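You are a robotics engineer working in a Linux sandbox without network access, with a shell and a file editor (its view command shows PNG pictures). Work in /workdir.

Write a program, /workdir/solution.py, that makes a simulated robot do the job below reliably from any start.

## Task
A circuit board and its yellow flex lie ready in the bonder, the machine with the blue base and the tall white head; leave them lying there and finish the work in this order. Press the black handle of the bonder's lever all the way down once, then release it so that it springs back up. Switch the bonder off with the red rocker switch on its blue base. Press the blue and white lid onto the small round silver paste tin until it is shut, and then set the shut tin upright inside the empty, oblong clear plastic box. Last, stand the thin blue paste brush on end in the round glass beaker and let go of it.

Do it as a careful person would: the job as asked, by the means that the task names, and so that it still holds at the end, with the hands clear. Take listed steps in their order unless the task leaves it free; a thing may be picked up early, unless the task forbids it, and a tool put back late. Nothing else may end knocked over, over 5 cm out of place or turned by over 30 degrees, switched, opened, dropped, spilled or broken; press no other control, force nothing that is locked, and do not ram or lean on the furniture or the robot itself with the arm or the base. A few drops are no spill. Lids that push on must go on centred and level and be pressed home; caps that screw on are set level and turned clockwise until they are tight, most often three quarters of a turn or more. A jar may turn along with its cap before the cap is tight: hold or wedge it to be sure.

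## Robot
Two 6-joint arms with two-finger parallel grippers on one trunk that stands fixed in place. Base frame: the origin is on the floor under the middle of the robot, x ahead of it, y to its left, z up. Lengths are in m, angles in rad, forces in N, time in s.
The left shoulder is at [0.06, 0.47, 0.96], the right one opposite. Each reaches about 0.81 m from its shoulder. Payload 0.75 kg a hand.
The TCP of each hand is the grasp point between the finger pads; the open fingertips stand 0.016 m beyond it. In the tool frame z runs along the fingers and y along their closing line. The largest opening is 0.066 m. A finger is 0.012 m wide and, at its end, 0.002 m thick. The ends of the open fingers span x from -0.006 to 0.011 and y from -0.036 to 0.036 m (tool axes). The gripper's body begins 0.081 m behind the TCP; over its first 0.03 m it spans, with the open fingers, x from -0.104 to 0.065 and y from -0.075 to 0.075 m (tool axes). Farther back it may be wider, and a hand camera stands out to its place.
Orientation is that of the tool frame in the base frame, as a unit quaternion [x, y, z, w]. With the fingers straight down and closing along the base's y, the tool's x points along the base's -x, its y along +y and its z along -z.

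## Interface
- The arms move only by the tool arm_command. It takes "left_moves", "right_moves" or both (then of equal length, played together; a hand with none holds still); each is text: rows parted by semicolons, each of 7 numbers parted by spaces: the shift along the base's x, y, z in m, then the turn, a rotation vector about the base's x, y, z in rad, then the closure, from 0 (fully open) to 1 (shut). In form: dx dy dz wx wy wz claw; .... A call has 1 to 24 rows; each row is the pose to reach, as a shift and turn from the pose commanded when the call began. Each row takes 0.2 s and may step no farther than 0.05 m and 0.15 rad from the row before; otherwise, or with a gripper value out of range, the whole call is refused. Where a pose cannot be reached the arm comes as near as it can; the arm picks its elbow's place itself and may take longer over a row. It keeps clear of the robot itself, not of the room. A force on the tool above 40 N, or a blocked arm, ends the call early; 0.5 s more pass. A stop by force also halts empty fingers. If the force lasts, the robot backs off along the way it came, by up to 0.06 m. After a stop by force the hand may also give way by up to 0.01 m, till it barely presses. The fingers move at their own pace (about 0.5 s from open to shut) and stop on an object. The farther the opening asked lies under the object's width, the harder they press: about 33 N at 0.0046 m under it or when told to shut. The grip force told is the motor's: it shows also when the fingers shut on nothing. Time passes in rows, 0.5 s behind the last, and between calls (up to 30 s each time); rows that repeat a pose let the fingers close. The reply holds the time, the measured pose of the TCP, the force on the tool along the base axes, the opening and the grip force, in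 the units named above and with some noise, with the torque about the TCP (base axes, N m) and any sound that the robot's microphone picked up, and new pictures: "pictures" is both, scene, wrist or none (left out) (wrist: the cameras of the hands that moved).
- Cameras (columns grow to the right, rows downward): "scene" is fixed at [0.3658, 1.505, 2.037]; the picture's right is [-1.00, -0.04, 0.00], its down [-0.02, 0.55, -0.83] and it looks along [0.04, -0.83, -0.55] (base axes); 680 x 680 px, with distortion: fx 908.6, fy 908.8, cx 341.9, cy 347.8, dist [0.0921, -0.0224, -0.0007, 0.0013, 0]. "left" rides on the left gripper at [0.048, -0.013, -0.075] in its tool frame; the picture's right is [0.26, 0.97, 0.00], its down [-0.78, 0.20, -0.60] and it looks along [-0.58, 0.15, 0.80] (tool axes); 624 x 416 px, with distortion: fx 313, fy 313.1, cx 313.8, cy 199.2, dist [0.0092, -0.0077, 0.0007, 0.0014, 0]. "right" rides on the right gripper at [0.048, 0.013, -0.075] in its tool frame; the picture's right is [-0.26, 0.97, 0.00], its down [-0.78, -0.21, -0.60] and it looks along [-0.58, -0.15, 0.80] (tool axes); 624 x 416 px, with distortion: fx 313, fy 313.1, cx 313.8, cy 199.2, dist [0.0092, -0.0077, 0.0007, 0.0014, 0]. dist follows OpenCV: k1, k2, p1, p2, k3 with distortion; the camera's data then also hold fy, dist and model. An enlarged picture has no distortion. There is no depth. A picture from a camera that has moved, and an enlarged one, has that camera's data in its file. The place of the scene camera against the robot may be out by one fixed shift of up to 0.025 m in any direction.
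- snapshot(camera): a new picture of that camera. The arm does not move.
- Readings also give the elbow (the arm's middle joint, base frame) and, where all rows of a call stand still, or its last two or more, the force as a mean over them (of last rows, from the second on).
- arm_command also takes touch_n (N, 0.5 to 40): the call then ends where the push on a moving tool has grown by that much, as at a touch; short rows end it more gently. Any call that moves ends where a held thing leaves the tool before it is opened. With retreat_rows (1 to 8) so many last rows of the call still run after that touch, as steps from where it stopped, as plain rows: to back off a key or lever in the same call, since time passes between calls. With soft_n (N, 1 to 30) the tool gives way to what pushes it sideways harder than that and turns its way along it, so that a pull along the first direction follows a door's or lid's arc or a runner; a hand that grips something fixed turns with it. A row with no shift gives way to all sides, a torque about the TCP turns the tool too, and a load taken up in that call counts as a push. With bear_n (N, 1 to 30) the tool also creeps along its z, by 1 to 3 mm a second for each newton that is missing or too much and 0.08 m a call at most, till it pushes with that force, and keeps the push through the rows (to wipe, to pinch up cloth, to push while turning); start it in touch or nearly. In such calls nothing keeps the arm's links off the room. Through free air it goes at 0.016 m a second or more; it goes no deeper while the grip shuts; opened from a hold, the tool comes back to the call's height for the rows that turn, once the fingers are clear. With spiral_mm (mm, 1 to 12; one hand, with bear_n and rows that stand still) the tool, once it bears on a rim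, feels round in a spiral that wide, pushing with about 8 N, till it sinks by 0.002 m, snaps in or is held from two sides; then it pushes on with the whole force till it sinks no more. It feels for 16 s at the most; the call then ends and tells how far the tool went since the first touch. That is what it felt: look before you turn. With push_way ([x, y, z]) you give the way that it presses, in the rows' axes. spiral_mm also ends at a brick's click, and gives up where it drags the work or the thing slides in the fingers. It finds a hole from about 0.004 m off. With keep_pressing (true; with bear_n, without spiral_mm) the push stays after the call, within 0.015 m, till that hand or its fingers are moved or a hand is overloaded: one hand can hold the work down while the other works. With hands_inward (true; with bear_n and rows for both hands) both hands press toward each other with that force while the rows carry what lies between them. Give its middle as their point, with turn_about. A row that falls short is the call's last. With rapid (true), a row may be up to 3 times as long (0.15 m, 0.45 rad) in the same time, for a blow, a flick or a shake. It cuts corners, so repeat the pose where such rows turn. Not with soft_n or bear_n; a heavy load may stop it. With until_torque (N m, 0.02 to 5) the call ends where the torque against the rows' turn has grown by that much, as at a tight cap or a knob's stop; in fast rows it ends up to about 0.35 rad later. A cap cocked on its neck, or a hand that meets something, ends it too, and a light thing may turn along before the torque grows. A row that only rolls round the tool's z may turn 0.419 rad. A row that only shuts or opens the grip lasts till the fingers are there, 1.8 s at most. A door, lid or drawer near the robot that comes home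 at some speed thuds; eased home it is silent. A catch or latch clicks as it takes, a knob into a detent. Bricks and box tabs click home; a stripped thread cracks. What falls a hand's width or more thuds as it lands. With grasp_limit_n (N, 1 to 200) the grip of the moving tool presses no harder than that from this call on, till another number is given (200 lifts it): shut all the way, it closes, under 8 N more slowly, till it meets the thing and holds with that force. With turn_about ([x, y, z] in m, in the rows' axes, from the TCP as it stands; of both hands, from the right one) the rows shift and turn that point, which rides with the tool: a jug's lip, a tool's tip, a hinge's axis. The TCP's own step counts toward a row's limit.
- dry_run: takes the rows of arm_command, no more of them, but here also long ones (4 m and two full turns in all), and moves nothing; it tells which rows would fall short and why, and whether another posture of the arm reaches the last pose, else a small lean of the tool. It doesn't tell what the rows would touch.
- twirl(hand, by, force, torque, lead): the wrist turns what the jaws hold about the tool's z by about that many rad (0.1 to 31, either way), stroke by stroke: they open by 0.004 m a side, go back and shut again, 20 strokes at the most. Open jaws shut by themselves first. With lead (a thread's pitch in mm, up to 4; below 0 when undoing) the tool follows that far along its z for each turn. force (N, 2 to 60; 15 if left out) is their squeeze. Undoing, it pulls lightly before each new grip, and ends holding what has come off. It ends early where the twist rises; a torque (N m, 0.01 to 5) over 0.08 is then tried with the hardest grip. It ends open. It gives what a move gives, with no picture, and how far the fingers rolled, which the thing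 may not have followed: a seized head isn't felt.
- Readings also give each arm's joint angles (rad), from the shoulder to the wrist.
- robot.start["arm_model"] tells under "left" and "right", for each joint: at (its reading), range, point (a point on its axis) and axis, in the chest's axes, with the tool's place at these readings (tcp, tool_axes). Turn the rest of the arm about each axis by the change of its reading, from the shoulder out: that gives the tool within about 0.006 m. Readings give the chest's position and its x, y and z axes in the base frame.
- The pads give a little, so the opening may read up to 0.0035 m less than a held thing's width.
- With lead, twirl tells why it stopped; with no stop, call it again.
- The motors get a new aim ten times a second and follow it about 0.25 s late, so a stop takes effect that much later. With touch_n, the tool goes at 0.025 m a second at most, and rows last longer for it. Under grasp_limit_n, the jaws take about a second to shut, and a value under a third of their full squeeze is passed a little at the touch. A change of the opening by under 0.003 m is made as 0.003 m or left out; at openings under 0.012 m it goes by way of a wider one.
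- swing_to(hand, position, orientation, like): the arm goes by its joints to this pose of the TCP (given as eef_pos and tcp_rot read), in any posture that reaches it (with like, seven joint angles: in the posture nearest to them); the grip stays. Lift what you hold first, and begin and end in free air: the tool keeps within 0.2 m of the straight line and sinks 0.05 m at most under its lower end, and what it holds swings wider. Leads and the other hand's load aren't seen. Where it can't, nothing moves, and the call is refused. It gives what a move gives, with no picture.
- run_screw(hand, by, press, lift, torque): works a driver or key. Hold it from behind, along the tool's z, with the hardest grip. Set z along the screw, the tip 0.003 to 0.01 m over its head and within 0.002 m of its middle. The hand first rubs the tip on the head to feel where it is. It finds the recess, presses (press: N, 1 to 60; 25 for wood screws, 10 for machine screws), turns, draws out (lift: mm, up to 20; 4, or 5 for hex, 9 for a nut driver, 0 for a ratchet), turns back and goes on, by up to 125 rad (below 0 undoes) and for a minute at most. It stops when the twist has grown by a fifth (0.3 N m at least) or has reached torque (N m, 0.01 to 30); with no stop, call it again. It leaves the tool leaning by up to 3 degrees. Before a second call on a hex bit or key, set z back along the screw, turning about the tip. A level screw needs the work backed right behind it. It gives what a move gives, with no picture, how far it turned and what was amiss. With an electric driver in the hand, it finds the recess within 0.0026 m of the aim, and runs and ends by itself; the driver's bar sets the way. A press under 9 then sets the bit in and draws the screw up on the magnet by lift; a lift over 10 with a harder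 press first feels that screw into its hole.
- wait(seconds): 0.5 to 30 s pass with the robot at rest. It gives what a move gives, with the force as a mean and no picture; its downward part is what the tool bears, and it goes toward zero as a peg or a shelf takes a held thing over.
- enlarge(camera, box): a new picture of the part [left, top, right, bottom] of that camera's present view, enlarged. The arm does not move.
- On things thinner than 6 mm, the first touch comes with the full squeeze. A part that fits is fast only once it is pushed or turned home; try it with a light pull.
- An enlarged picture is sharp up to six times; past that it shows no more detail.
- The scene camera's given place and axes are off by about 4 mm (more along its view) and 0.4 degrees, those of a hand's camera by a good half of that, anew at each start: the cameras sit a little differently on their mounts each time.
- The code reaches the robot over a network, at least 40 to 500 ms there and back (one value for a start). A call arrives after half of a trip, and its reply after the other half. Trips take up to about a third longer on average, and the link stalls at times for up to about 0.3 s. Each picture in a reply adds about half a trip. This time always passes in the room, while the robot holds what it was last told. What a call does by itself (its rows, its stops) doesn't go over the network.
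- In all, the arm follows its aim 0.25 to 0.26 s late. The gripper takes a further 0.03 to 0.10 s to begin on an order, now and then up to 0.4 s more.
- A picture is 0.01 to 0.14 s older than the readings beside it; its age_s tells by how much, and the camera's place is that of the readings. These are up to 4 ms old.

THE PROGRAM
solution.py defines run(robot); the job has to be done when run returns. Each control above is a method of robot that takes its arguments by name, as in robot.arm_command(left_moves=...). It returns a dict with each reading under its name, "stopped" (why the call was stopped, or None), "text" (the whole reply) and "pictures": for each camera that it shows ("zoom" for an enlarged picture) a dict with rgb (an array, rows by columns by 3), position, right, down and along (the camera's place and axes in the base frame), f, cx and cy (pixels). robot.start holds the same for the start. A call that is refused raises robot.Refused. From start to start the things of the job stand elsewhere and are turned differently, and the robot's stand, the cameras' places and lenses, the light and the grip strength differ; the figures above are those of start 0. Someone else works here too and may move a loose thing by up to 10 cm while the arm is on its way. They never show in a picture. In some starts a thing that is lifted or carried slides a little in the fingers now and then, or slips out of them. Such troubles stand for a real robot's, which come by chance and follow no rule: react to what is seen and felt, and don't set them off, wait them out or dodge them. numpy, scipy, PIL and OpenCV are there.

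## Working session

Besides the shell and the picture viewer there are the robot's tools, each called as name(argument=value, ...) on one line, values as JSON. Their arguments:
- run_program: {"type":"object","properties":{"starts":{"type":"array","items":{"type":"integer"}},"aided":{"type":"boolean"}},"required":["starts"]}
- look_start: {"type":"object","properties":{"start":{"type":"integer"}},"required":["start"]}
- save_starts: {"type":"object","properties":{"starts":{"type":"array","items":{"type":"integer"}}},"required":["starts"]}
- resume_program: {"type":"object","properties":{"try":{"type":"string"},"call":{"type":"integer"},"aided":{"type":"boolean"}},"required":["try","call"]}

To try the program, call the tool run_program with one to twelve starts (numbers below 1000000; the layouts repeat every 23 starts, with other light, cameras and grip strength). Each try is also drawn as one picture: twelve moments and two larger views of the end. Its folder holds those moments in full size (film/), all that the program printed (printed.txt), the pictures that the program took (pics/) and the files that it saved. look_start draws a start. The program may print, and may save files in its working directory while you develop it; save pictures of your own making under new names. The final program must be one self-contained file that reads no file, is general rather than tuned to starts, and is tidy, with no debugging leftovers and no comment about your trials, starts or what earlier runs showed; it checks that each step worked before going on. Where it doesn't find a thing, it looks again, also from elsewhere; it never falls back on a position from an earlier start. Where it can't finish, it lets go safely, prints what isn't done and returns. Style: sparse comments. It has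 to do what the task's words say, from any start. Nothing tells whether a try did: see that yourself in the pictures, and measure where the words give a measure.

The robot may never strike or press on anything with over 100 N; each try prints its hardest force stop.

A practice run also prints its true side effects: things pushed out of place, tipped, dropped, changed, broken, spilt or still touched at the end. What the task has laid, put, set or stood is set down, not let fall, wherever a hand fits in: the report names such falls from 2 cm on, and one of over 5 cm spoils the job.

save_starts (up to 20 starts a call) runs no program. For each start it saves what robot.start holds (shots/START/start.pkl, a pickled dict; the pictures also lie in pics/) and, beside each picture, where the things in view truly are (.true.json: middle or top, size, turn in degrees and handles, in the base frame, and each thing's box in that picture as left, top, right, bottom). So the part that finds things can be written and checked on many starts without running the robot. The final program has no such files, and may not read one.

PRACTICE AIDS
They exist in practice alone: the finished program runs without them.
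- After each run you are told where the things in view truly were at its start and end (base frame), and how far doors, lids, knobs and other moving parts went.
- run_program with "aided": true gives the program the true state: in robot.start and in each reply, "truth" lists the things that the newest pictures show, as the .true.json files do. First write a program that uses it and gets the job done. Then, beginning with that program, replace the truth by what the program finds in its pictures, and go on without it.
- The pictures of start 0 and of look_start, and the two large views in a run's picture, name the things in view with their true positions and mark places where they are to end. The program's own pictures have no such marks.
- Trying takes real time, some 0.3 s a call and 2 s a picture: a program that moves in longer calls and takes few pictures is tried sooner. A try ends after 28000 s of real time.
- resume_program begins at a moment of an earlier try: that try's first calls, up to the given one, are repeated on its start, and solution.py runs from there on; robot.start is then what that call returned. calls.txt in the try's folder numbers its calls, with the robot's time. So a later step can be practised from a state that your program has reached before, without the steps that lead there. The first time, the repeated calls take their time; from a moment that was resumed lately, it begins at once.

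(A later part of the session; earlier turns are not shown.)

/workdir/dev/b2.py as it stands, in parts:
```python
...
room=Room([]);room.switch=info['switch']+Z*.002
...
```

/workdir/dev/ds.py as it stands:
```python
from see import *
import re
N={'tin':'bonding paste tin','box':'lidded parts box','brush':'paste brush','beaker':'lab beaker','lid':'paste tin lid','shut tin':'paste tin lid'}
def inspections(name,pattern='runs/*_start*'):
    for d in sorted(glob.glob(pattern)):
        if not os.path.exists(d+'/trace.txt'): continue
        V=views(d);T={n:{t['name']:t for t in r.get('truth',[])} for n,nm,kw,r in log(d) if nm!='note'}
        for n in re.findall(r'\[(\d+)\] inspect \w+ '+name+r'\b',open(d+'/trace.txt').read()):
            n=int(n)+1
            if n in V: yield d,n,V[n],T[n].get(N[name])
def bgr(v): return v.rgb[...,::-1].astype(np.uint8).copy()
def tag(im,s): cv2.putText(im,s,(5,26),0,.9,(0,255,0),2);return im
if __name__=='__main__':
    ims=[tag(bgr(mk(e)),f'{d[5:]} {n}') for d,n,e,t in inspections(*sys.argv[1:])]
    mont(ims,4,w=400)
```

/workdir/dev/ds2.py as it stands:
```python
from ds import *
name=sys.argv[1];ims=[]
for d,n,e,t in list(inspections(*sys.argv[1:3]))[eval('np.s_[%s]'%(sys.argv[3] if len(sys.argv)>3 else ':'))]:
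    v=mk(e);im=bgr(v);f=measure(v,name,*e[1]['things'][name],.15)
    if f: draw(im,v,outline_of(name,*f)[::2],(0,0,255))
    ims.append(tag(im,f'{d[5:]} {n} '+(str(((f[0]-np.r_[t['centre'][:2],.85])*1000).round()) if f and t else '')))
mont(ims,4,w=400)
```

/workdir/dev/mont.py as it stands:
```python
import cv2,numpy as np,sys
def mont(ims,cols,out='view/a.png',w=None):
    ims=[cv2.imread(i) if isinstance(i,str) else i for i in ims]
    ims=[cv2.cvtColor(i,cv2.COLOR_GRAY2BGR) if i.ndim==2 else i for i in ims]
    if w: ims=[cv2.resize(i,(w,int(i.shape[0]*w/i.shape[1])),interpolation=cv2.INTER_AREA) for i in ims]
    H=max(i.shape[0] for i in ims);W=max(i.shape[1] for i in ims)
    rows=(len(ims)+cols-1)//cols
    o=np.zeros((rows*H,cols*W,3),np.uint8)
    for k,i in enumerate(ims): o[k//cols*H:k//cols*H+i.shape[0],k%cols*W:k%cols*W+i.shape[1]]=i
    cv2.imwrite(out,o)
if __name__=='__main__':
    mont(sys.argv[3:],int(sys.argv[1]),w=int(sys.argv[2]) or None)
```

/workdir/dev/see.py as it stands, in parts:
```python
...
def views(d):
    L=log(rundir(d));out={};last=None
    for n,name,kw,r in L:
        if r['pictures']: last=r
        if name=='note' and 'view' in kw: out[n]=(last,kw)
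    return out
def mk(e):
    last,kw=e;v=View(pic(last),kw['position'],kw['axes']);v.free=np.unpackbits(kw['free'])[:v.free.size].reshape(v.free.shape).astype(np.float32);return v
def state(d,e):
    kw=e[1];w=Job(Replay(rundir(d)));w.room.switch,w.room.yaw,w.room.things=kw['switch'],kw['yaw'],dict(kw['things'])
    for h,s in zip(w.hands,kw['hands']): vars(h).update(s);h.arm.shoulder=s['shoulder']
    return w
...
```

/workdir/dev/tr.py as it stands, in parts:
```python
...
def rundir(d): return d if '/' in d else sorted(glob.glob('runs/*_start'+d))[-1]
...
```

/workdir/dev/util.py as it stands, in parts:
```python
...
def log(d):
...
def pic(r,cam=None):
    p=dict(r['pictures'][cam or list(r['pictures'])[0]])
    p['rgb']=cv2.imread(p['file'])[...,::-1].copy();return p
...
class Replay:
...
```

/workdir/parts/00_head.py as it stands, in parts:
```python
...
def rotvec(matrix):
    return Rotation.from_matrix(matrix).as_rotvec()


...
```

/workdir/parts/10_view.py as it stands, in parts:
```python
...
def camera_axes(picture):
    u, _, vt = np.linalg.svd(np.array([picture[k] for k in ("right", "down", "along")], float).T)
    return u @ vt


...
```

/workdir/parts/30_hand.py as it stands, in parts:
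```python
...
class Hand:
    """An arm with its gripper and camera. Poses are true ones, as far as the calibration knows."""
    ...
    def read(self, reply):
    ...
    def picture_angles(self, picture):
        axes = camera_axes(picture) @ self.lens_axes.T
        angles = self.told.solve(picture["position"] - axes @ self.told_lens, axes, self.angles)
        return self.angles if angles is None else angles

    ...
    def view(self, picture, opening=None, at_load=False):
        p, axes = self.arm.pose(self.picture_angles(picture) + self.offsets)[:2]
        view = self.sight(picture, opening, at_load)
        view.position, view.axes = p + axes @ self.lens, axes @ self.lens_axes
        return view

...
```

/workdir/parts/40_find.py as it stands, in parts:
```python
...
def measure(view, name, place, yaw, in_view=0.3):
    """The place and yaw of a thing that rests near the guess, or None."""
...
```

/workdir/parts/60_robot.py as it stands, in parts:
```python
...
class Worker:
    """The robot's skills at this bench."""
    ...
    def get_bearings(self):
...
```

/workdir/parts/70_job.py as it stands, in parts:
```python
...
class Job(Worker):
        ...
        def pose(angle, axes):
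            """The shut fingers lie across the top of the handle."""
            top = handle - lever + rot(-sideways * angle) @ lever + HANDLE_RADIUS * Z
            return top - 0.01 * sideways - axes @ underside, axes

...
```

```bash
cd /workdir && cat dev/t_tin.py; python3 dev/see.py 12:94-104 19:76-95 22:92-116
```

```text
from ds import *
import see
ims=[]
for d,n,e,t in inspections('tin',*sys.argv[1:2]):
    v=mk(e);im=bgr(v);f=measure(v,'tin',*e[1]['things']['tin'],.15)
    w=state(d,e);h=[h for h in w.hands if h.side==e[1]['view']][0]
    T={t['name']:t for k,nm,kw,r in log(d) if k==n and nm!='note' for t in r.get('truth',[])}
    s=''
    if f:
        draw(im,v,outline_of('tin',*f)[::2],(0,0,255));s=str(((f[0]-np.r_[t['centre'][:2],.85])*1000).round(1))
        r=np.arange(.0225,.0265,.00005);P=f[0]+TIN_HEIGHT*Z+circle(1,144)[:,None]*r[:,None]
        g=np.sqrt(norm(np.gradient(sample(np.log(blur(v.rgb,.7)+6),v.pixels(P)),axis=1))).mean(0)
        s+=' r %.2f %.2f'%(r[:35][g[:35].argmax()]*1000,r[35:][g[35:].argmax()]*1000)
    m=re.search(r'\[%d\] inspect \w+ tin.*\n\s*-> \(\[([^\]]*)'%(n-1),open(d+'/trace.txt').read())
    old=(np.array(m[1].split(),float)-np.r_[t['centre'][:2],.85]*1000).round(1) if m else None
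    print(d[5:],n,h.side[0],h.held,old,s,unit(e[1]['things']['tin'][0]-v.position))
    ims.append(tag(im,f'{d[5:]} {n}'))
mont(ims,4,w=400)
```

View /workdir/view/a.png

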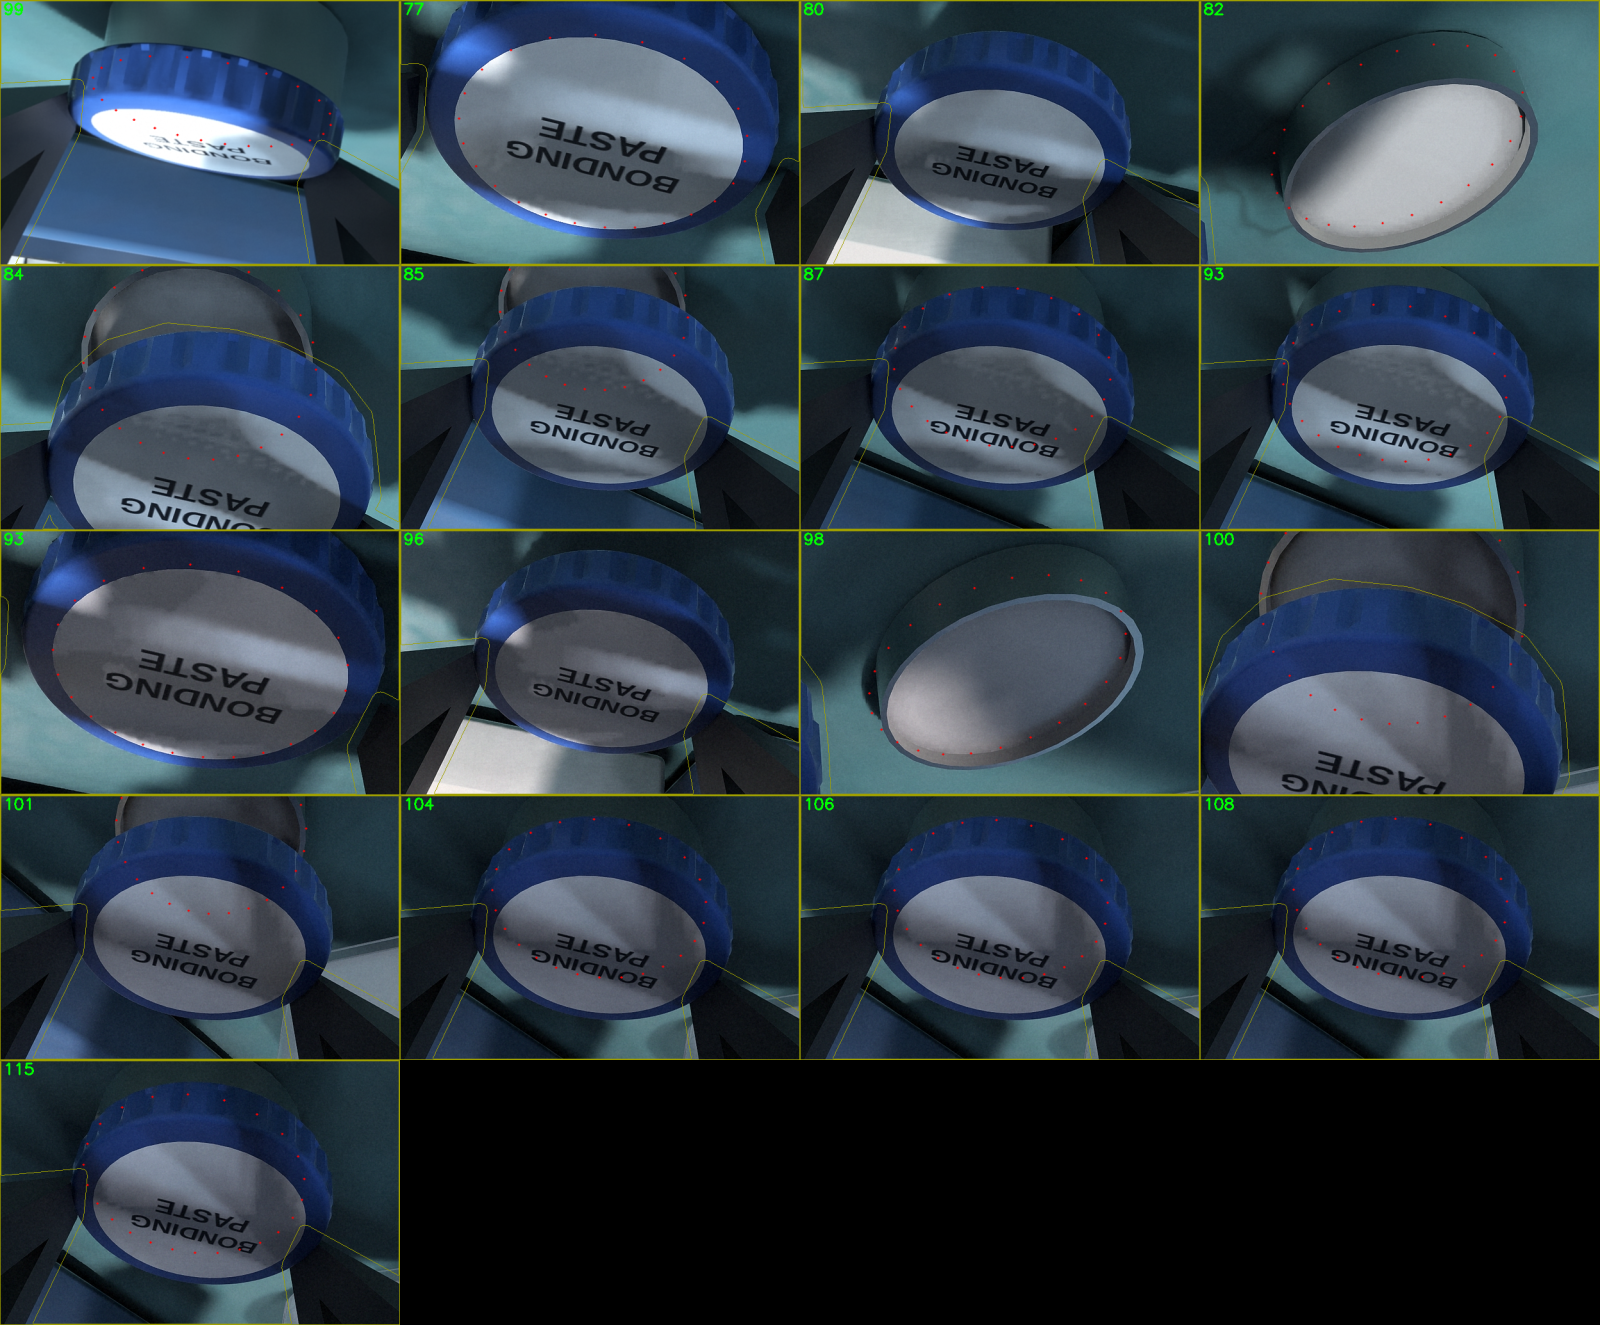

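```bash
cd /workdir && cat > dev/creep.py <<'E'
from ds import *
d=rundir(sys.argv[1]);side=sys.argv[2];a,b=map(int,sys.argv[3:5])
V=views(d);w=state(d,V[max(n for n in V if n<=a)]);h=[h for h in w.hands if h.side==side][0]
np.set_printoptions(precision=1,suppress=True,linewidth=200)
for n,nm,kw,r in log(d):
    if nm=='note' or not a<=n<=b: continue
    if side+'_eef_pos' in r:
        h.read(r);rows=kw.get(side+'_moves','')
        R=np.array([x.split() for x in rows.split(';')],float) if rows else np.zeros((1,7))
        print(n,nm,r.get('t'),'read',h.p*1000,h.q*1000,'rows',len(R),R[-2:,:3].ravel()*1000)
    for p in r['pictures'].values():
        h.angles=h.picture_angles(p);print(n,nm,r.get('t'),'pict',h.p*1000,h.q*1000)
E
python3 dev/creep.py 22 left 100 135
```

```text
100 enlarge None pict [429.2 212.3 915. ] [ -797.    365.4  1628.7   499.5  1211.5 -1798.7]
101 enlarge None pict [429.2 212.3 915. ] [ -797.3   365.1  1629.1   499.9  1211.3 -1799.1]
102 arm_command 198.8 read [429.8 212.1 891.2] [ -795.5   400.5  1659.2   510.7  1152.1 -1831.1] rows 6 [ -0.9   3.7 -34.6   0.    0.1 -24.1]
103 arm_command 200.3 read [430.1 212.5 889.4] [ -794.5   400.7  1665.8   513.4  1141.6 -1830.1] rows 4 [ 0.5  2.8 -1.6  0.3  0.1 -0.4]
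104 enlarge None pict [428.8 212.7 889.9] [ -796.8   397.6  1669.6   514.5  1143.  -1832.9]
105 arm_command 202.3 read [430.4 212.1 889.6] [ -794.7   400.6  1665.3   514.   1140.1 -1833.1] rows 4 [ 0.5  0.5 -8.3  0.1  0.   0.2]
106 enlarge None pict [429.  212.3 890. ] [ -796.9   397.4  1669.3   514.4  1141.5 -1835. ]
107 arm_command 204.2 read [430.3 212.4 889.7] [ -794.3   400.5  1665.    513.4  1141.8 -1830.1] rows 4 [ 1.1  1.2 -7.8  0.   0.1  0.2]
108 enlarge None pict [429.  212.5 890.1] [ -796.8   397.4  1669.2   514.9  1142.6 -1832.6]
109 arm_command 206.0 read [430.2 212.1 889.6] [ -794.4   399.8  1666.1   512.4  1139.3 -1830.1] rows 4 [ 0.5  0.6 -8.1  0.   0.   0.2]
110 arm_command 207.8 read [430.1 213.6 886. ] [ -793.8   403.6  1675.    519.7  1130.3 -1837.1] rows 5 [ -1.6   3.  -16.3   0.1   0.2  -5.8]
111 arm_command 209.1 read [430.  213.6 886. ] [ -793.9   403.2  1675.5   519.5  1129.9 -1840.1] rows 3 [-2.7  2.4 -6.4 -2.7  2.4 -6.4]
112 arm_command 210.4 read [429.9 213.6 885.7] [ -793.9   402.9  1677.1   519.6  1127.8 -1840.1] rows 3 [-2.5  1.3 -8.2 -2.5  1.3 -8.2]
113 arm_command 211.7 read [429.8 213.7 885.5] [ -794.    403.4  1677.    519.6  1128.4 -1844.1] rows 3 [-2.6  1.4 -8.1 -2.6  1.4 -8.1]
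114 arm_command 213.0 read [430.1 213.8 885.1] [ -793.7   404.6  1676.8   520.7  1127.7 -1845.1] rows 3 [-2.7  1.5 -8.  -2.7  1.5 -8. ]
115 enlarge None pict [428.7 214.1 885.4] [ -795.6   401.2  1681.5   520.8  1128.2 -1847.4]
116 arm_command 214.6 read [430.  213.9 885.9] [ -793.9   403.8  1675.3   520.6  1131.4 -1837.1] rows 3 [ 7.8 -4.3 24.3  9.3 -5.  29.2]
117 arm_command 216.5 read [430.3 213.2 916.8] [ -794.    358.4  1633.3   501.5  1204.7 -1789.1] rows 6 [ 1.6 -2.3 43.7  0.6 -0.2 33.1]
118 enlarge None pict [428.9 213.7 917.1] [ -796.1   355.2  1637.8   502.8  1206.  -1792.6]
119 arm_command 220.3 read [480.8 127.7 962.6] [ -840.4   666.4   958.3   468.7  1551.6 -1653.1] rows 13 [ 50.4 -88.3  39.   51.4 -85.3  50.1]
120 enlarge None pict [479.8 128.3 963. ] [ -841.6   662.5   964.2   470.2  1551.9 -1656. ]
121 arm_command 224.2 read [430.9 214.3 916.1] [ -793.9   360.2  1635.2   508.5  1204.2 -1805.1] rows 13 [-51.6  87.8 -61.8 -51.5  84.6 -52.1]
122 enlarge None pict [429.6 214.7 916.5] [ -796.1   356.9  1639.4   510.3  1205.7 -1807.5]
123 enlarge None pict [429.6 214.7 916.5] [ -796.1   356.9  1639.4   510.3  1205.7 -1807.5]
124 arm_command 226.7 read [429.6 212.2 891.7] [ -800.4   397.3  1666.5   524.7  1147.4 -1837.1] rows 6 [ -2.    0.7 -34.6  -0.1  -0.7 -24.6]
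125 arm_command 228.2 read [430.4 212.5 891.1] [ -796.9   398.3  1665.9   521.   1144.  -1835.1] rows 4 [ -0.9   1.6 -10.5   0.3   0.1  -0.5]
126 enlarge None pict [429. 213. 891.] [ -799.    395.7  1671.    522.4  1144.5 -1837.7]
127 arm_command 230.2 read [430.4 212.6 890.2] [ -797.3   400.3  1666.4   522.7  1143.4 -1838.1] rows 4 [ 0.   1.1 -9.4 -0.1 -0.  -0.3]
128 enlarge None pict [429.2 213.3 890.6] [ -798.9   396.9  1671.    524.   1144.7 -1841.2]
129 arm_command 232.0 read [429.8 212.6 888.6] [ -797.2   403.6  1666.3   519.7  1143.7 -1838.1] rows 4 [-0.9 -0.  -9.3 -0.1 -0.1  0.1]
130 arm_command 233.5 read [431.1 212.5 891.7] [ -797.5   397.9  1665.6   525.8  1143.5 -1838.1] rows 4 [ 1.6 -0.8 10.6  0.2 -0.   0.7]
131 arm_command 235.0 read [430.1 212.5 890.5] [ -798.7   399.8  1666.6   524.5  1144.8 -1840.1] rows 4 [ -1.6   0.8 -10.1  -0.3   0.   -0.5]
132 enlarge None pict [428.8 213.  891. ] [ -800.5   396.8  1670.5   525.3  1147.1 -1842.7]
133 arm_command 236.8 read [429.6 212.3 888.7] [ -798.5   404.2  1665.4   520.7  1145.4 -1838.1] rows 4 [-0.2  0.7 -8.9 -0.  -0.  -0.1]
134 arm_command 238.4 read [430.2 212.4 889.6] [ -798.1   402.6  1665.1   522.9  1145.  -1840.1] rows 4 [ 1.4 -0.6 10.   0.2  0.1  0.7]
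135 arm_command 240.1 read [430.2 212.7 885.8] [ -798.4   408.   1671.3   527.7  1135.  -1850.1] rows 5 [ -1.6   2.1 -15.8   0.1   0.   -5.7]
```

```bash
cd /workdir && cat > dev/creep2.py <<'E'
from ds import *
np.set_printoptions(precision=2,suppress=True,linewidth=200)
for s in sys.argv[1:]:
  d=rundir(s);L=[e for e in log(d) if e[1]!='note']
  for side in ('left','right'):
    out=[];last=None
    for n,nm,kw,r in L:
        if side+'_eef_pos' in r and (side+'_moves' in kw or n==0): last=(n,r)
        p=r['pictures'].get(side) or (kw.get('camera')==side and r['pictures'].get('zoom'))
        if p and n-last[0]<=1:
            A=Rotation.from_quat(last[1][side+'_tcp_rot']).as_matrix();dv=np.array(p['position'])-last[1][side+'_eef_pos']
            M=A.T@camera_axes(p)
            if n==0: M0=M
            out.append(np.r_[A.T@dv,rotvec(M@M0.T)]*1000)
    out=np.array(out);print(s,side[0],'start',out[0,:3],'tour',np.median(out[1:9],0),'rest',np.median(out[9:],0),'sd',out[9:].std(0))
E
python3 dev/creep2.py 22 19 12 8 15 16
```

```text
22 l start [ 48.3  -13.45 -74.93] tour [ 48.54 -13.21 -74.86  -0.88  -0.88   0.08] rest [ 48.53 -12.84 -75.21  -1.22  -0.75   0.46] sd [0.77 0.61 0.42 1.11 1.1  1.03]
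22 r start [ 46.73  13.12 -74.92] tour [ 46.53  12.89 -75.07  -1.14   0.31   0.06] rest [ 47.83  11.46 -75.14  -2.23   0.39   0.79] sd [0.58 0.07 0.2  0.95 0.32 0.33]
19 l start [ 49.17 -12.65 -74.48] tour [ 48.94 -12.8  -74.82   0.43   0.6    0.81] rest [ 48.94 -12.59 -75.26  -0.01   1.17   1.08] sd [0.34 0.61 0.37 1.51 1.47 1.2 ]
19 r start [ 46.35  12.35 -75.35] tour [ 46.52  12.1  -75.2    0.05   0.33  -0.27] rest [ 47.98  11.43 -75.44   0.27   2.32   0.22] sd [0.44 0.26 0.23 1.25 0.68 1.04]
12 l start [ 47.5  -11.75 -75.  ] tour [ 47.23 -11.66 -74.99   0.99   2.     0.06] rest [ 47.6  -11.6  -74.81   0.92   2.6    0.14] sd [0.29 0.18 0.19 0.76 1.03 0.89]
12 r start [ 48.27  11.65 -75.04] tour [ 48.48  11.96 -75.3    0.7    1.86   0.22] rest [ 48.28  12.5  -75.23   1.31   0.18   0.08] sd [0.18 0.68 0.16 0.61 1.02 0.5 ]
8 l start [ 46.9  -13.1  -75.01] tour [ 46.86 -13.1  -74.96  -1.06  -0.83  -0.5 ] rest [ 46.96 -12.92 -74.64  -0.81  -0.98  -0.89] sd [0.28 0.38 0.36 1.4  1.13 1.14]
8 r start [ 48.22  13.5  -74.71] tour [ 48.24  13.3  -75.26   0.92   0.76  -0.62] rest [ 47.87  13.26 -75.2    1.61   0.72  -1.01] sd [0.55 0.66 0.22 2.28 1.24 0.55]
15 l start [ 48.55 -12.05 -75.03] tour [ 48.84 -12.28 -74.97  -1.06  -0.7    0.31] rest [ 48.55 -12.55 -75.49  -0.31  -0.85  -0.05] sd [0.74 0.43 0.55 1.14 1.23 1.07]
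15 r start [ 47.13  11.74 -75.1 ] tour [ 47.03  11.76 -75.19  -0.33   0.34  -0.6 ] rest [ 48.25  11.57 -75.23   0.35  -1.65   0.02] sd [0.59 0.28 0.63 0.8  0.87 0.97]
16 l start [ 46.93 -12.36 -74.85] tour [ 46.94 -12.23 -74.91   0.46   1.3   -0.37] rest [ 47.38 -12.48 -75.    -0.49   1.8   -0.46] sd [0.62 0.56 0.27 0.79 0.76 1.01]
16 r start [ 48.6   12.86 -75.08] tour [ 48.51  12.81 -75.23  -1.07   0.17   1.08] rest [ 48.06  13.31 -75.23  -0.5   -0.03   1.33] sd [0.38 0.46 0.25 0.74 0.67 1.01]
```

```bash
cd /workdir && cat > dev/creep3.py <<'E'
from ds import *
np.set_printoptions(precision=2,suppress=True,linewidth=200)
for s in sys.argv[1:]:
  d=rundir(s);L=[e for e in log(d) if e[1]!='note'];w=Job(Replay(d))
  for h in w.hands:
    out=[];last=None;side=h.side
    for n,nm,kw,r in L:
        if side+'_eef_pos' in r and (side+'_moves' in kw or n==0): last=(n,r)
        p=r['pictures'].get(side) or (kw.get('camera')==side and r['pictures'].get('zoom'))
        if p and n-last[0]<=1:
            P,A=h.told.pose(np.delete(last[1][side+'_joint angles'],2)*h.told.signs)[:2]
            B=Rotation.from_quat(last[1][side+'_tcp_rot']).as_matrix()
            out.append(np.r_[last[1][side+'_eef_pos']-P,p['position']-P-A@h.told_lens,rotvec(B@A.T),rotvec(camera_axes(p)@h.lens_axes.T@A.T),last[1]['t']/1000]*1000)
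    out=np.array(out);print(s,side[0],'sd eef',out[:,:3].std(0),'cam',out[:,3:6].std(0),'rot',out[:,6:9].std(0),'camrot',out[:,9:12].std(0))
    if s==sys.argv[1] and side=='left': print(out[:,[12,0,1,2,3,4,5]])
E
python3 dev/creep3.py 22 19 15
```

```text
22 l sd eef [0.29 0.27 0.35] cam [0.48 0.7  0.41] rot [1.21 1.31 1.13] camrot [1.84 1.19 1.02]
[[  0.    -0.05  -0.1   -0.3   -0.16  -0.07  -0.37]
 [ 30.7    0.22   0.07  -0.27  -0.32   0.25  -0.35]
 [ 33.2    0.18   0.13  -0.14  -0.16   0.59  -0.38]
 [ 36.4    0.4    0.1   -0.76   0.21  -0.35  -0.61]
 [ 39.3    0.39   0.18   0.    -0.29   0.43  -0.35]
 [ 42.2    0.39  -0.38   0.23  -0.92   0.01   0.18]
 [ 45.4    0.14  -0.11  -0.13   0.14  -0.05  -0.06]
 [ 47.9   -0.14  -0.11  -0.62  -0.34  -0.01  -0.76]
 [ 50.3   -0.02  -0.32  -0.73  -0.26  -0.47  -0.5 ]
 [ 80.4    0.29   0.37   0.13  -0.87   0.39   0.39]
 [110.9    0.38  -0.1   -0.19  -0.73   0.04   0.16]
 [120.7    0.23   0.21  -0.08  -0.41   0.19  -0.15]
 [137.4    0.03   0.59  -0.6   -0.31   0.52  -0.29]
 [145.4    0.09   0.07  -0.46  -0.45  -1.45  -0.36]
 [148.8   -0.14  -0.48   0.15  -0.63  -1.8    0.1 ]
 [152.5    0.5    0.25   0.51  -0.4   -1.15   0.58]
 [155.9    0.24  -0.34   0.05  -0.45  -1.87  -0.2 ]
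 [159.9   -0.29   0.25  -0.06  -1.05  -1.58  -0.08]
 [163.3    0.43   0.25   0.11  -0.66  -1.36   0.4 ]
 [167.4   -0.85  -0.2   -0.14  -0.96  -2.04   0.42]
 [175.4    0.11   0.14  -0.1   -0.33   0.27   0.2 ]
 [178.3   -0.6   -0.39   0.11  -0.99  -0.25   0.47]
 [181.8    0.12   0.23  -0.83  -0.53   0.25  -0.64]
 [183.6    0.04  -0.09  -0.34  -0.3   -0.17   0.34]
 [187.4    0.57   0.06  -0.2   -0.12   0.52  -1.04]
 [192.4    0.31   0.55  -0.09  -0.56   0.65  -0.56]
 [196.3    0.38   0.46  -0.48  -1.28   0.07  -0.34]
 [200.3    0.    -0.35  -0.05  -1.34  -0.16   0.33]
 [202.3    0.36   0.53  -0.08  -0.95   0.67   0.2 ]
 [204.2   -0.03  -0.22  -0.01  -1.43  -0.06   0.25]
 [213.     0.24  -0.02   0.02  -1.17   0.26   0.26]
 [216.5    0.    -0.03  -0.45  -1.29   0.3   -0.32]
 [220.3    0.28   0.21  -0.52  -0.63   0.63  -0.28]
 [224.2    0.07  -0.05  -0.78  -1.22   0.25  -0.54]
 [228.2    0.44   0.36   0.16  -0.97   0.73  -0.12]
 [230.2    0.15   0.29  -0.88  -0.96   0.75  -0.65]
 [235.    -0.07   0.22  -0.74  -1.23   0.55  -0.47]
 [246.7   -0.11  -0.18  -0.33  -1.15   0.28  -0.35]
 [250.2    0.07  -0.03   0.29  -1.31   0.04   0.39]
 [254.6   -0.05   0.01  -0.67  -1.08   0.23  -0.91]
 [258.5   -0.36   0.1   -0.18  -1.49   0.61  -0.17]
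 [264.1   -0.02   0.12  -0.56  -1.12   0.04  -0.41]
 [266.2    0.02   0.26  -0.43  -0.99   0.38  -0.43]
 [271.     0.4   -0.24   0.56  -0.83   0.05   0.89]
 [279.8    0.51   0.     0.13  -0.99   0.22   0.28]
 [288.9    0.09   0.22  -0.77  -0.98   0.41  -0.64]
 [296.    -0.17  -0.55  -0.46  -0.18  -0.92  -0.67]
 [298.9    0.71  -0.15  -0.21   0.71  -0.45  -0.12]
 [303.9   -0.23   0.16  -0.62  -0.26  -0.49  -0.54]
 [305.7    0.14   0.57  -0.02  -0.07  -0.2   -0.14]
 [310.1   -0.45  -0.36  -0.45  -0.34  -0.93  -0.46]
 [314.8   -0.23   0.23  -0.41  -0.25   0.22  -0.49]
 [317.     0.16   0.03  -0.2   -0.22   0.38  -0.31]
 [332.5    0.41   0.1    0.08  -0.23   0.2    0.13]
 [348.6    0.05   0.07   0.23   0.1   -0.69   0.34]
 [401.2    0.31  -0.12  -0.6   -0.27  -0.64  -0.3 ]]
22 r sd eef [0.2  0.18 0.33] cam [0.77 0.29 0.28] rot [1.07 0.92 0.74] camrot [0.84 1.18 0.66]
19 l sd eef [0.22 0.26 0.37] cam [0.34 0.66 0.48] rot [1.17 1.08 1.19] camrot [1.39 1.46 1.35]
19 r sd eef [0.31 0.19 0.28] cam [0.38 0.52 0.49] rot [0.91 1.18 1.18] camrot [1.19 0.7  1.32]
15 l sd eef [0.26 0.28 0.36] cam [0.64 0.58 0.53] rot [1.13 1.28 0.97] camrot [1.52 1.93 1.15]
15 r sd eef [0.26 0.17 0.34] cam [0.31 0.56 0.74] rot [0.87 1.41 1.31] camrot [1.08 0.88 1.04]
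```

```bash
cd /workdir && cat dev/b8.py dev/errs.py; grep -n "class Replay" -A22 dev/util.py
```

```text
from ds import *
def tour(d):
    f='/tmp/tour_'+os.path.basename(d)+'.pkl'
    if not os.path.exists(f):
        w=Worker(Replay(d));keep=[];w.room.chart=keep.append;w.get_bearings()
        pickle.dump((w.room.switch,w.room.yaw,[vars(v) for v in keep[0]]),open(f,'wb'))
    room=Room(());room.switch,room.yaw,vs=pickle.load(open(f,'rb'));V=[]
    for s in vs: v=View.__new__(View);vars(v).update(s);V.append(v)
    T={}
    for n,nm,kw,r in log(d)[:45]: T.update({t['name']:t for t in r.get('truth',[])})
    return room,V,T
if __name__=='__main__':
  for d in sys.argv[1:]:
    room,V,T=tour(rundir(d));room.chart(V);print(d)
    for name in room.loose:
        if N[name] not in T: continue
        t=T[N[name]];p=np.r_[t['centre'][:2],room.height];y=np.radians(t['yaw']);s=''
        for v in V:
            vis=v.shows(outline_of(name,p,y)).mean()
            if vis<.3: s+='  .';continue
            c=[k for k,g in enumerate(candidates(v,name,room)) if norm(g[0]-p)<.025]
            s+=' %d%s'%(min(vis*10,9),'M' if c and measure(v,name,*candidates(v,name,room)[c[0]],.7) else 'c' if c else '-')+('' if measure(v,name,p,y) else '!')
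        print(f'{name:7s}',s,((room.things[name][0]-p)*1000).round() if name in room.things else None)
from see import *
import re
N={'tin':'bonding paste tin','box':'lidded parts box','brush':'paste brush','beaker':'lab beaker','lid':'paste tin lid','shut tin':'paste tin lid'}
for d in sys.argv[1:]:
    T={n:{t['name']:t for t in r.get('truth',[])} for n,name,kw,r in log(rundir(d)) if name!='note'}
    E={}
    for n,side,name,v in re.findall(r'\[(\d+)\] inspect (\w+) ([\w ]+)\n\s*-> \(\[([^\]]*)\]',open(rundir(d)+'/trace.txt').read()):
        t=T[int(n)+1].get(N[name])
        if t:
            e=np.array([float(x) for x in v.split()])-np.r_[t['centre'][:2],.85]*1000
            if name=='brush': e=e@rot(Z*np.radians(t['yaw']))
            E.setdefault((side,name),[]).append(e)
    for k,e in E.items(): print(d,*k,len(e),np.mean(e,0).round(1),np.std(e,0).round(1))
21:class Replay:
22-    Refused=RuntimeError
23-    def __init__(s,d):
24-        s.L=[e for e in log(d) if e[1]!='note'];s.k=0;s.start=s.full(s.L[0][3])
25-    def full(s,r):
26-        r=dict(r);r['pictures']={c:pic(r,c) for c in r['pictures']};return r
27-    def note(s,**kw): pass
28-    def __getattr__(s,name):
29-        def call(**kw):
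30-            s.k+=1
31-            if s.k>=len(s.L) or s.L[s.k][1]!=name: raise Done(f'{s.k} {name}')
32-            return s.full(s.L[s.k][3])
33-        return call
```

```bash
cd /workdir && cat > dev/t_cal.py <<'E'
from ds import *
import see
mode=sys.argv[1]
if mode=='read':
    snap=Hand.snapshot
    def snapshot(self):
        p=snap(self);p['angles']=self.angles;return p
    Hand.snapshot=snapshot
    Hand.picture_angles=lambda self,p:p.get('angles',self.home)
E=[]
for d in sorted(glob.glob('runs/014*')+glob.glob('runs/013_start[9]')+glob.glob('runs/013_start1[134]')):
    w=Worker(Replay(d));w.room.chart=lambda v:None;w.get_bearings()
    L={n:r for n,nm,kw,r in log(d) if nm!='note'};e1=[]
    for name in ('tin','lid','box','shut tin'):
        for _,n,e,t in inspections(name,d):
            if not t: continue
            h=w.hands[e[1]['view']=='right'];h.read(L[max(k for k in L if k<n and h.side+'_eef_pos' in L[k])])
            p=pic(e[0]);p['angles']=h.angles;v=h.view(p);v.free=mk(e).free
            g=e[1]['things'][name]
            f=next(filter(None,(measure(v,name,g[0]+u*.008,g[1],.5) for u in (0*Z,X,Y,Z,-X,-Y,-Z))),None)
            if f: e1.append((f[0]-np.r_[t['centre'][:2],.85])*1000)
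    E+=e1;print(d,np.sqrt(np.mean(np.square(e1),0)).round(1))
print(mode,len(E),np.sqrt(np.mean(np.square(E),0)).round(2))
E
(OMP_NUM_THREADS=1 python3 dev/t_cal.py read > /tmp/a.txt 2>&1 &  OMP_NUM_THREADS=1 python3 dev/t_cal.py pict > /tmp/b.txt 2>&1; wait); paste /tmp/a.txt /tmp/b.txt
```

```text
runs/013_start11 [0.7 0.7 3.1]	runs/013_start11 [0.9 0.5 2.5]
runs/013_start13 [4.1 1.1 1.2]	runs/013_start13 [3.5 1.2 1.2]
runs/013_start14 [3.6 1.  1.3]	runs/013_start14 [4.4 0.9 1.3]
runs/013_start9 [10.9  1.2  5.1]	runs/013_start9 [11.3  1.   4.2]
runs/014_start12 [1.2 0.5 1.3]	runs/014_start12 [0.8 0.9 1.3]
runs/014_start15 [5.9 1.  1.3]	runs/014_start15 [6.1 0.9 2.1]
runs/014_start16 [9.1 1.7 4.7]	runs/014_start16 [9.3 1.5 4.9]
runs/014_start18 [4.3 1.4 1.4]	runs/014_start18 [5.2 1.5 1.6]
runs/014_start19 [2.3 1.  1.5]	runs/014_start19 [2.3 1.2 2.5]
runs/014_start20 [4.  0.5 1.5]	runs/014_start20 [3.2 1.3 2. ]
runs/014_start21 [4.3 1.3 2.6]	runs/014_start21 [5.1 1.1 3. ]
runs/014_start22 [4.8 1.5 1.7]	runs/014_start22 [6.4 1.7 1.1]
runs/014_start8 [5.5 1.  2.5]	runs/014_start8 [5.4 0.8 2.6]
read 177 [5.13 1.13 2.47]	pict 177 [5.48 1.17 2.54]
```

```bash
cd /workdir && grep -n "\] bring .* box" -A45 runs/014_start18/trace.txt | grep -v "examine" | cut -c1-170 | sed -n 8,34p; cat dev/calls.py | head -20
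```

```text
134-     -> ([401.5 319.4 831.3] 0.642) held ([391.4 324.6 921.4] x[ 62.6 -78.    0.7]z[ -0.1   0.8 100. ]) hold [ 4.5 -0.6 16.9] 0.054 click
135-    -> ([401.5 319.4 831.3] 0.642) held ([391.4 324.6 921.4] x[ 62.6 -78.    0.7]z[ -0.1   0.8 100. ]) hold [ 4.5 -0.6 16.9] 0.054 click
136-   -> True held ([391.4 324.6 921.4] x[ 62.6 -78.    0.7]z[ -0.1   0.8 100. ]) hold [ 4.5 -0.6 16.9] 0.054 click
137-  -> (([401.5 319.4 910.3] x[ 59.9 -80.1   0. ]z[  0.   0. 100.]) ([401.5 319.4 835.3] x[ 59.9 -80.1   0. ]z[  0.   0. 100.])) held ([391.4 324.6 921.4] x[ 62.6 -78. 
138- [128] line_up left [401.5 319.4 910.3] x[ 59.9 -80.1   0. ]z[  0.   0. 100.] 0.002
139-  [128] remeasure left
140-   -> None held ([391.3 324.6 921.4] x[ 62.6 -78.    0.7]z[ -0.1   0.9 100. ]) hold [ 4.5 -0.5 16.9] 0.054 click
141-  [130] remeasure left
142-   -> None held ([400.2 319.6 909.4] x[ 59.9 -80.1  -0.6]z[  0.7  -0.3 100. ]) hold [ 4.5 -0.5 16.9] 0.054 click
143-  -> None held ([400.2 319.6 909.4] x[ 59.9 -80.1  -0.6]z[  0.7  -0.3 100. ]) hold [ 4.5 -0.5 16.9] 0.054 click
144- [131] set_down left ([401.5 319.4 835.3] x[ 59.9 -80.1   0. ]z[  0.   0. 100.]) 0.085
145-  [141] let_go left 0.085
146-   [141] forget_load left
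147- [143] inspect left shut tin
149-   -> ([409.  317.3 853. ] -0.933)
150-  -> ([409.  317.3 853. ] -0.933)
151- [144] inspect left box
153-   -> ([396.3 313.8 847.9] 0.665)
154-  -> ([396.3 313.8 847.9] 0.665)
155- [145] tin_in_box
156-  -> True
157-[145] stand_brush
158- [145] find beaker
159-  [145] travel left q0.00,-0.33,1.59,-0.02,1.91,-0.02
160-  [146] travel right q0.58,-0.18,1.73,0.13,1.37,-0.54
161-  [148] survey . beaker
162-   -> (brush beaker)
from see import *
d,side,a,b=sys.argv[1:5]
for n,name,kw,r in log(rundir(d)):
    if int(a)<=n<=int(b) and name=='arm_command':
        k=list(kw)[0];rows=np.array([[float(x) for x in q.split()] for q in kw[k].split(';')])
        print(n,r['t'],k[0],len(rows),(rows[-1,:3]*1000).round(1),'p',(np.array(r[side+'_eef_pos'])*1000).round(1),'q',np.delete(r[side+'_joint angles'],2),'F',r[side+'_contact_force'],r[side+'_opening'],r.get('heard') or '',(r['stopped'] or '')[:70],*[l[:150] for l in r['text'].split('\n') if l.split(':')[0] not in r and 'stopped' not in l])
```

```bash
cd /workdir && python3 dev/ds2.py box 'runs/014*' 0::2
```

```text
(no output)
```

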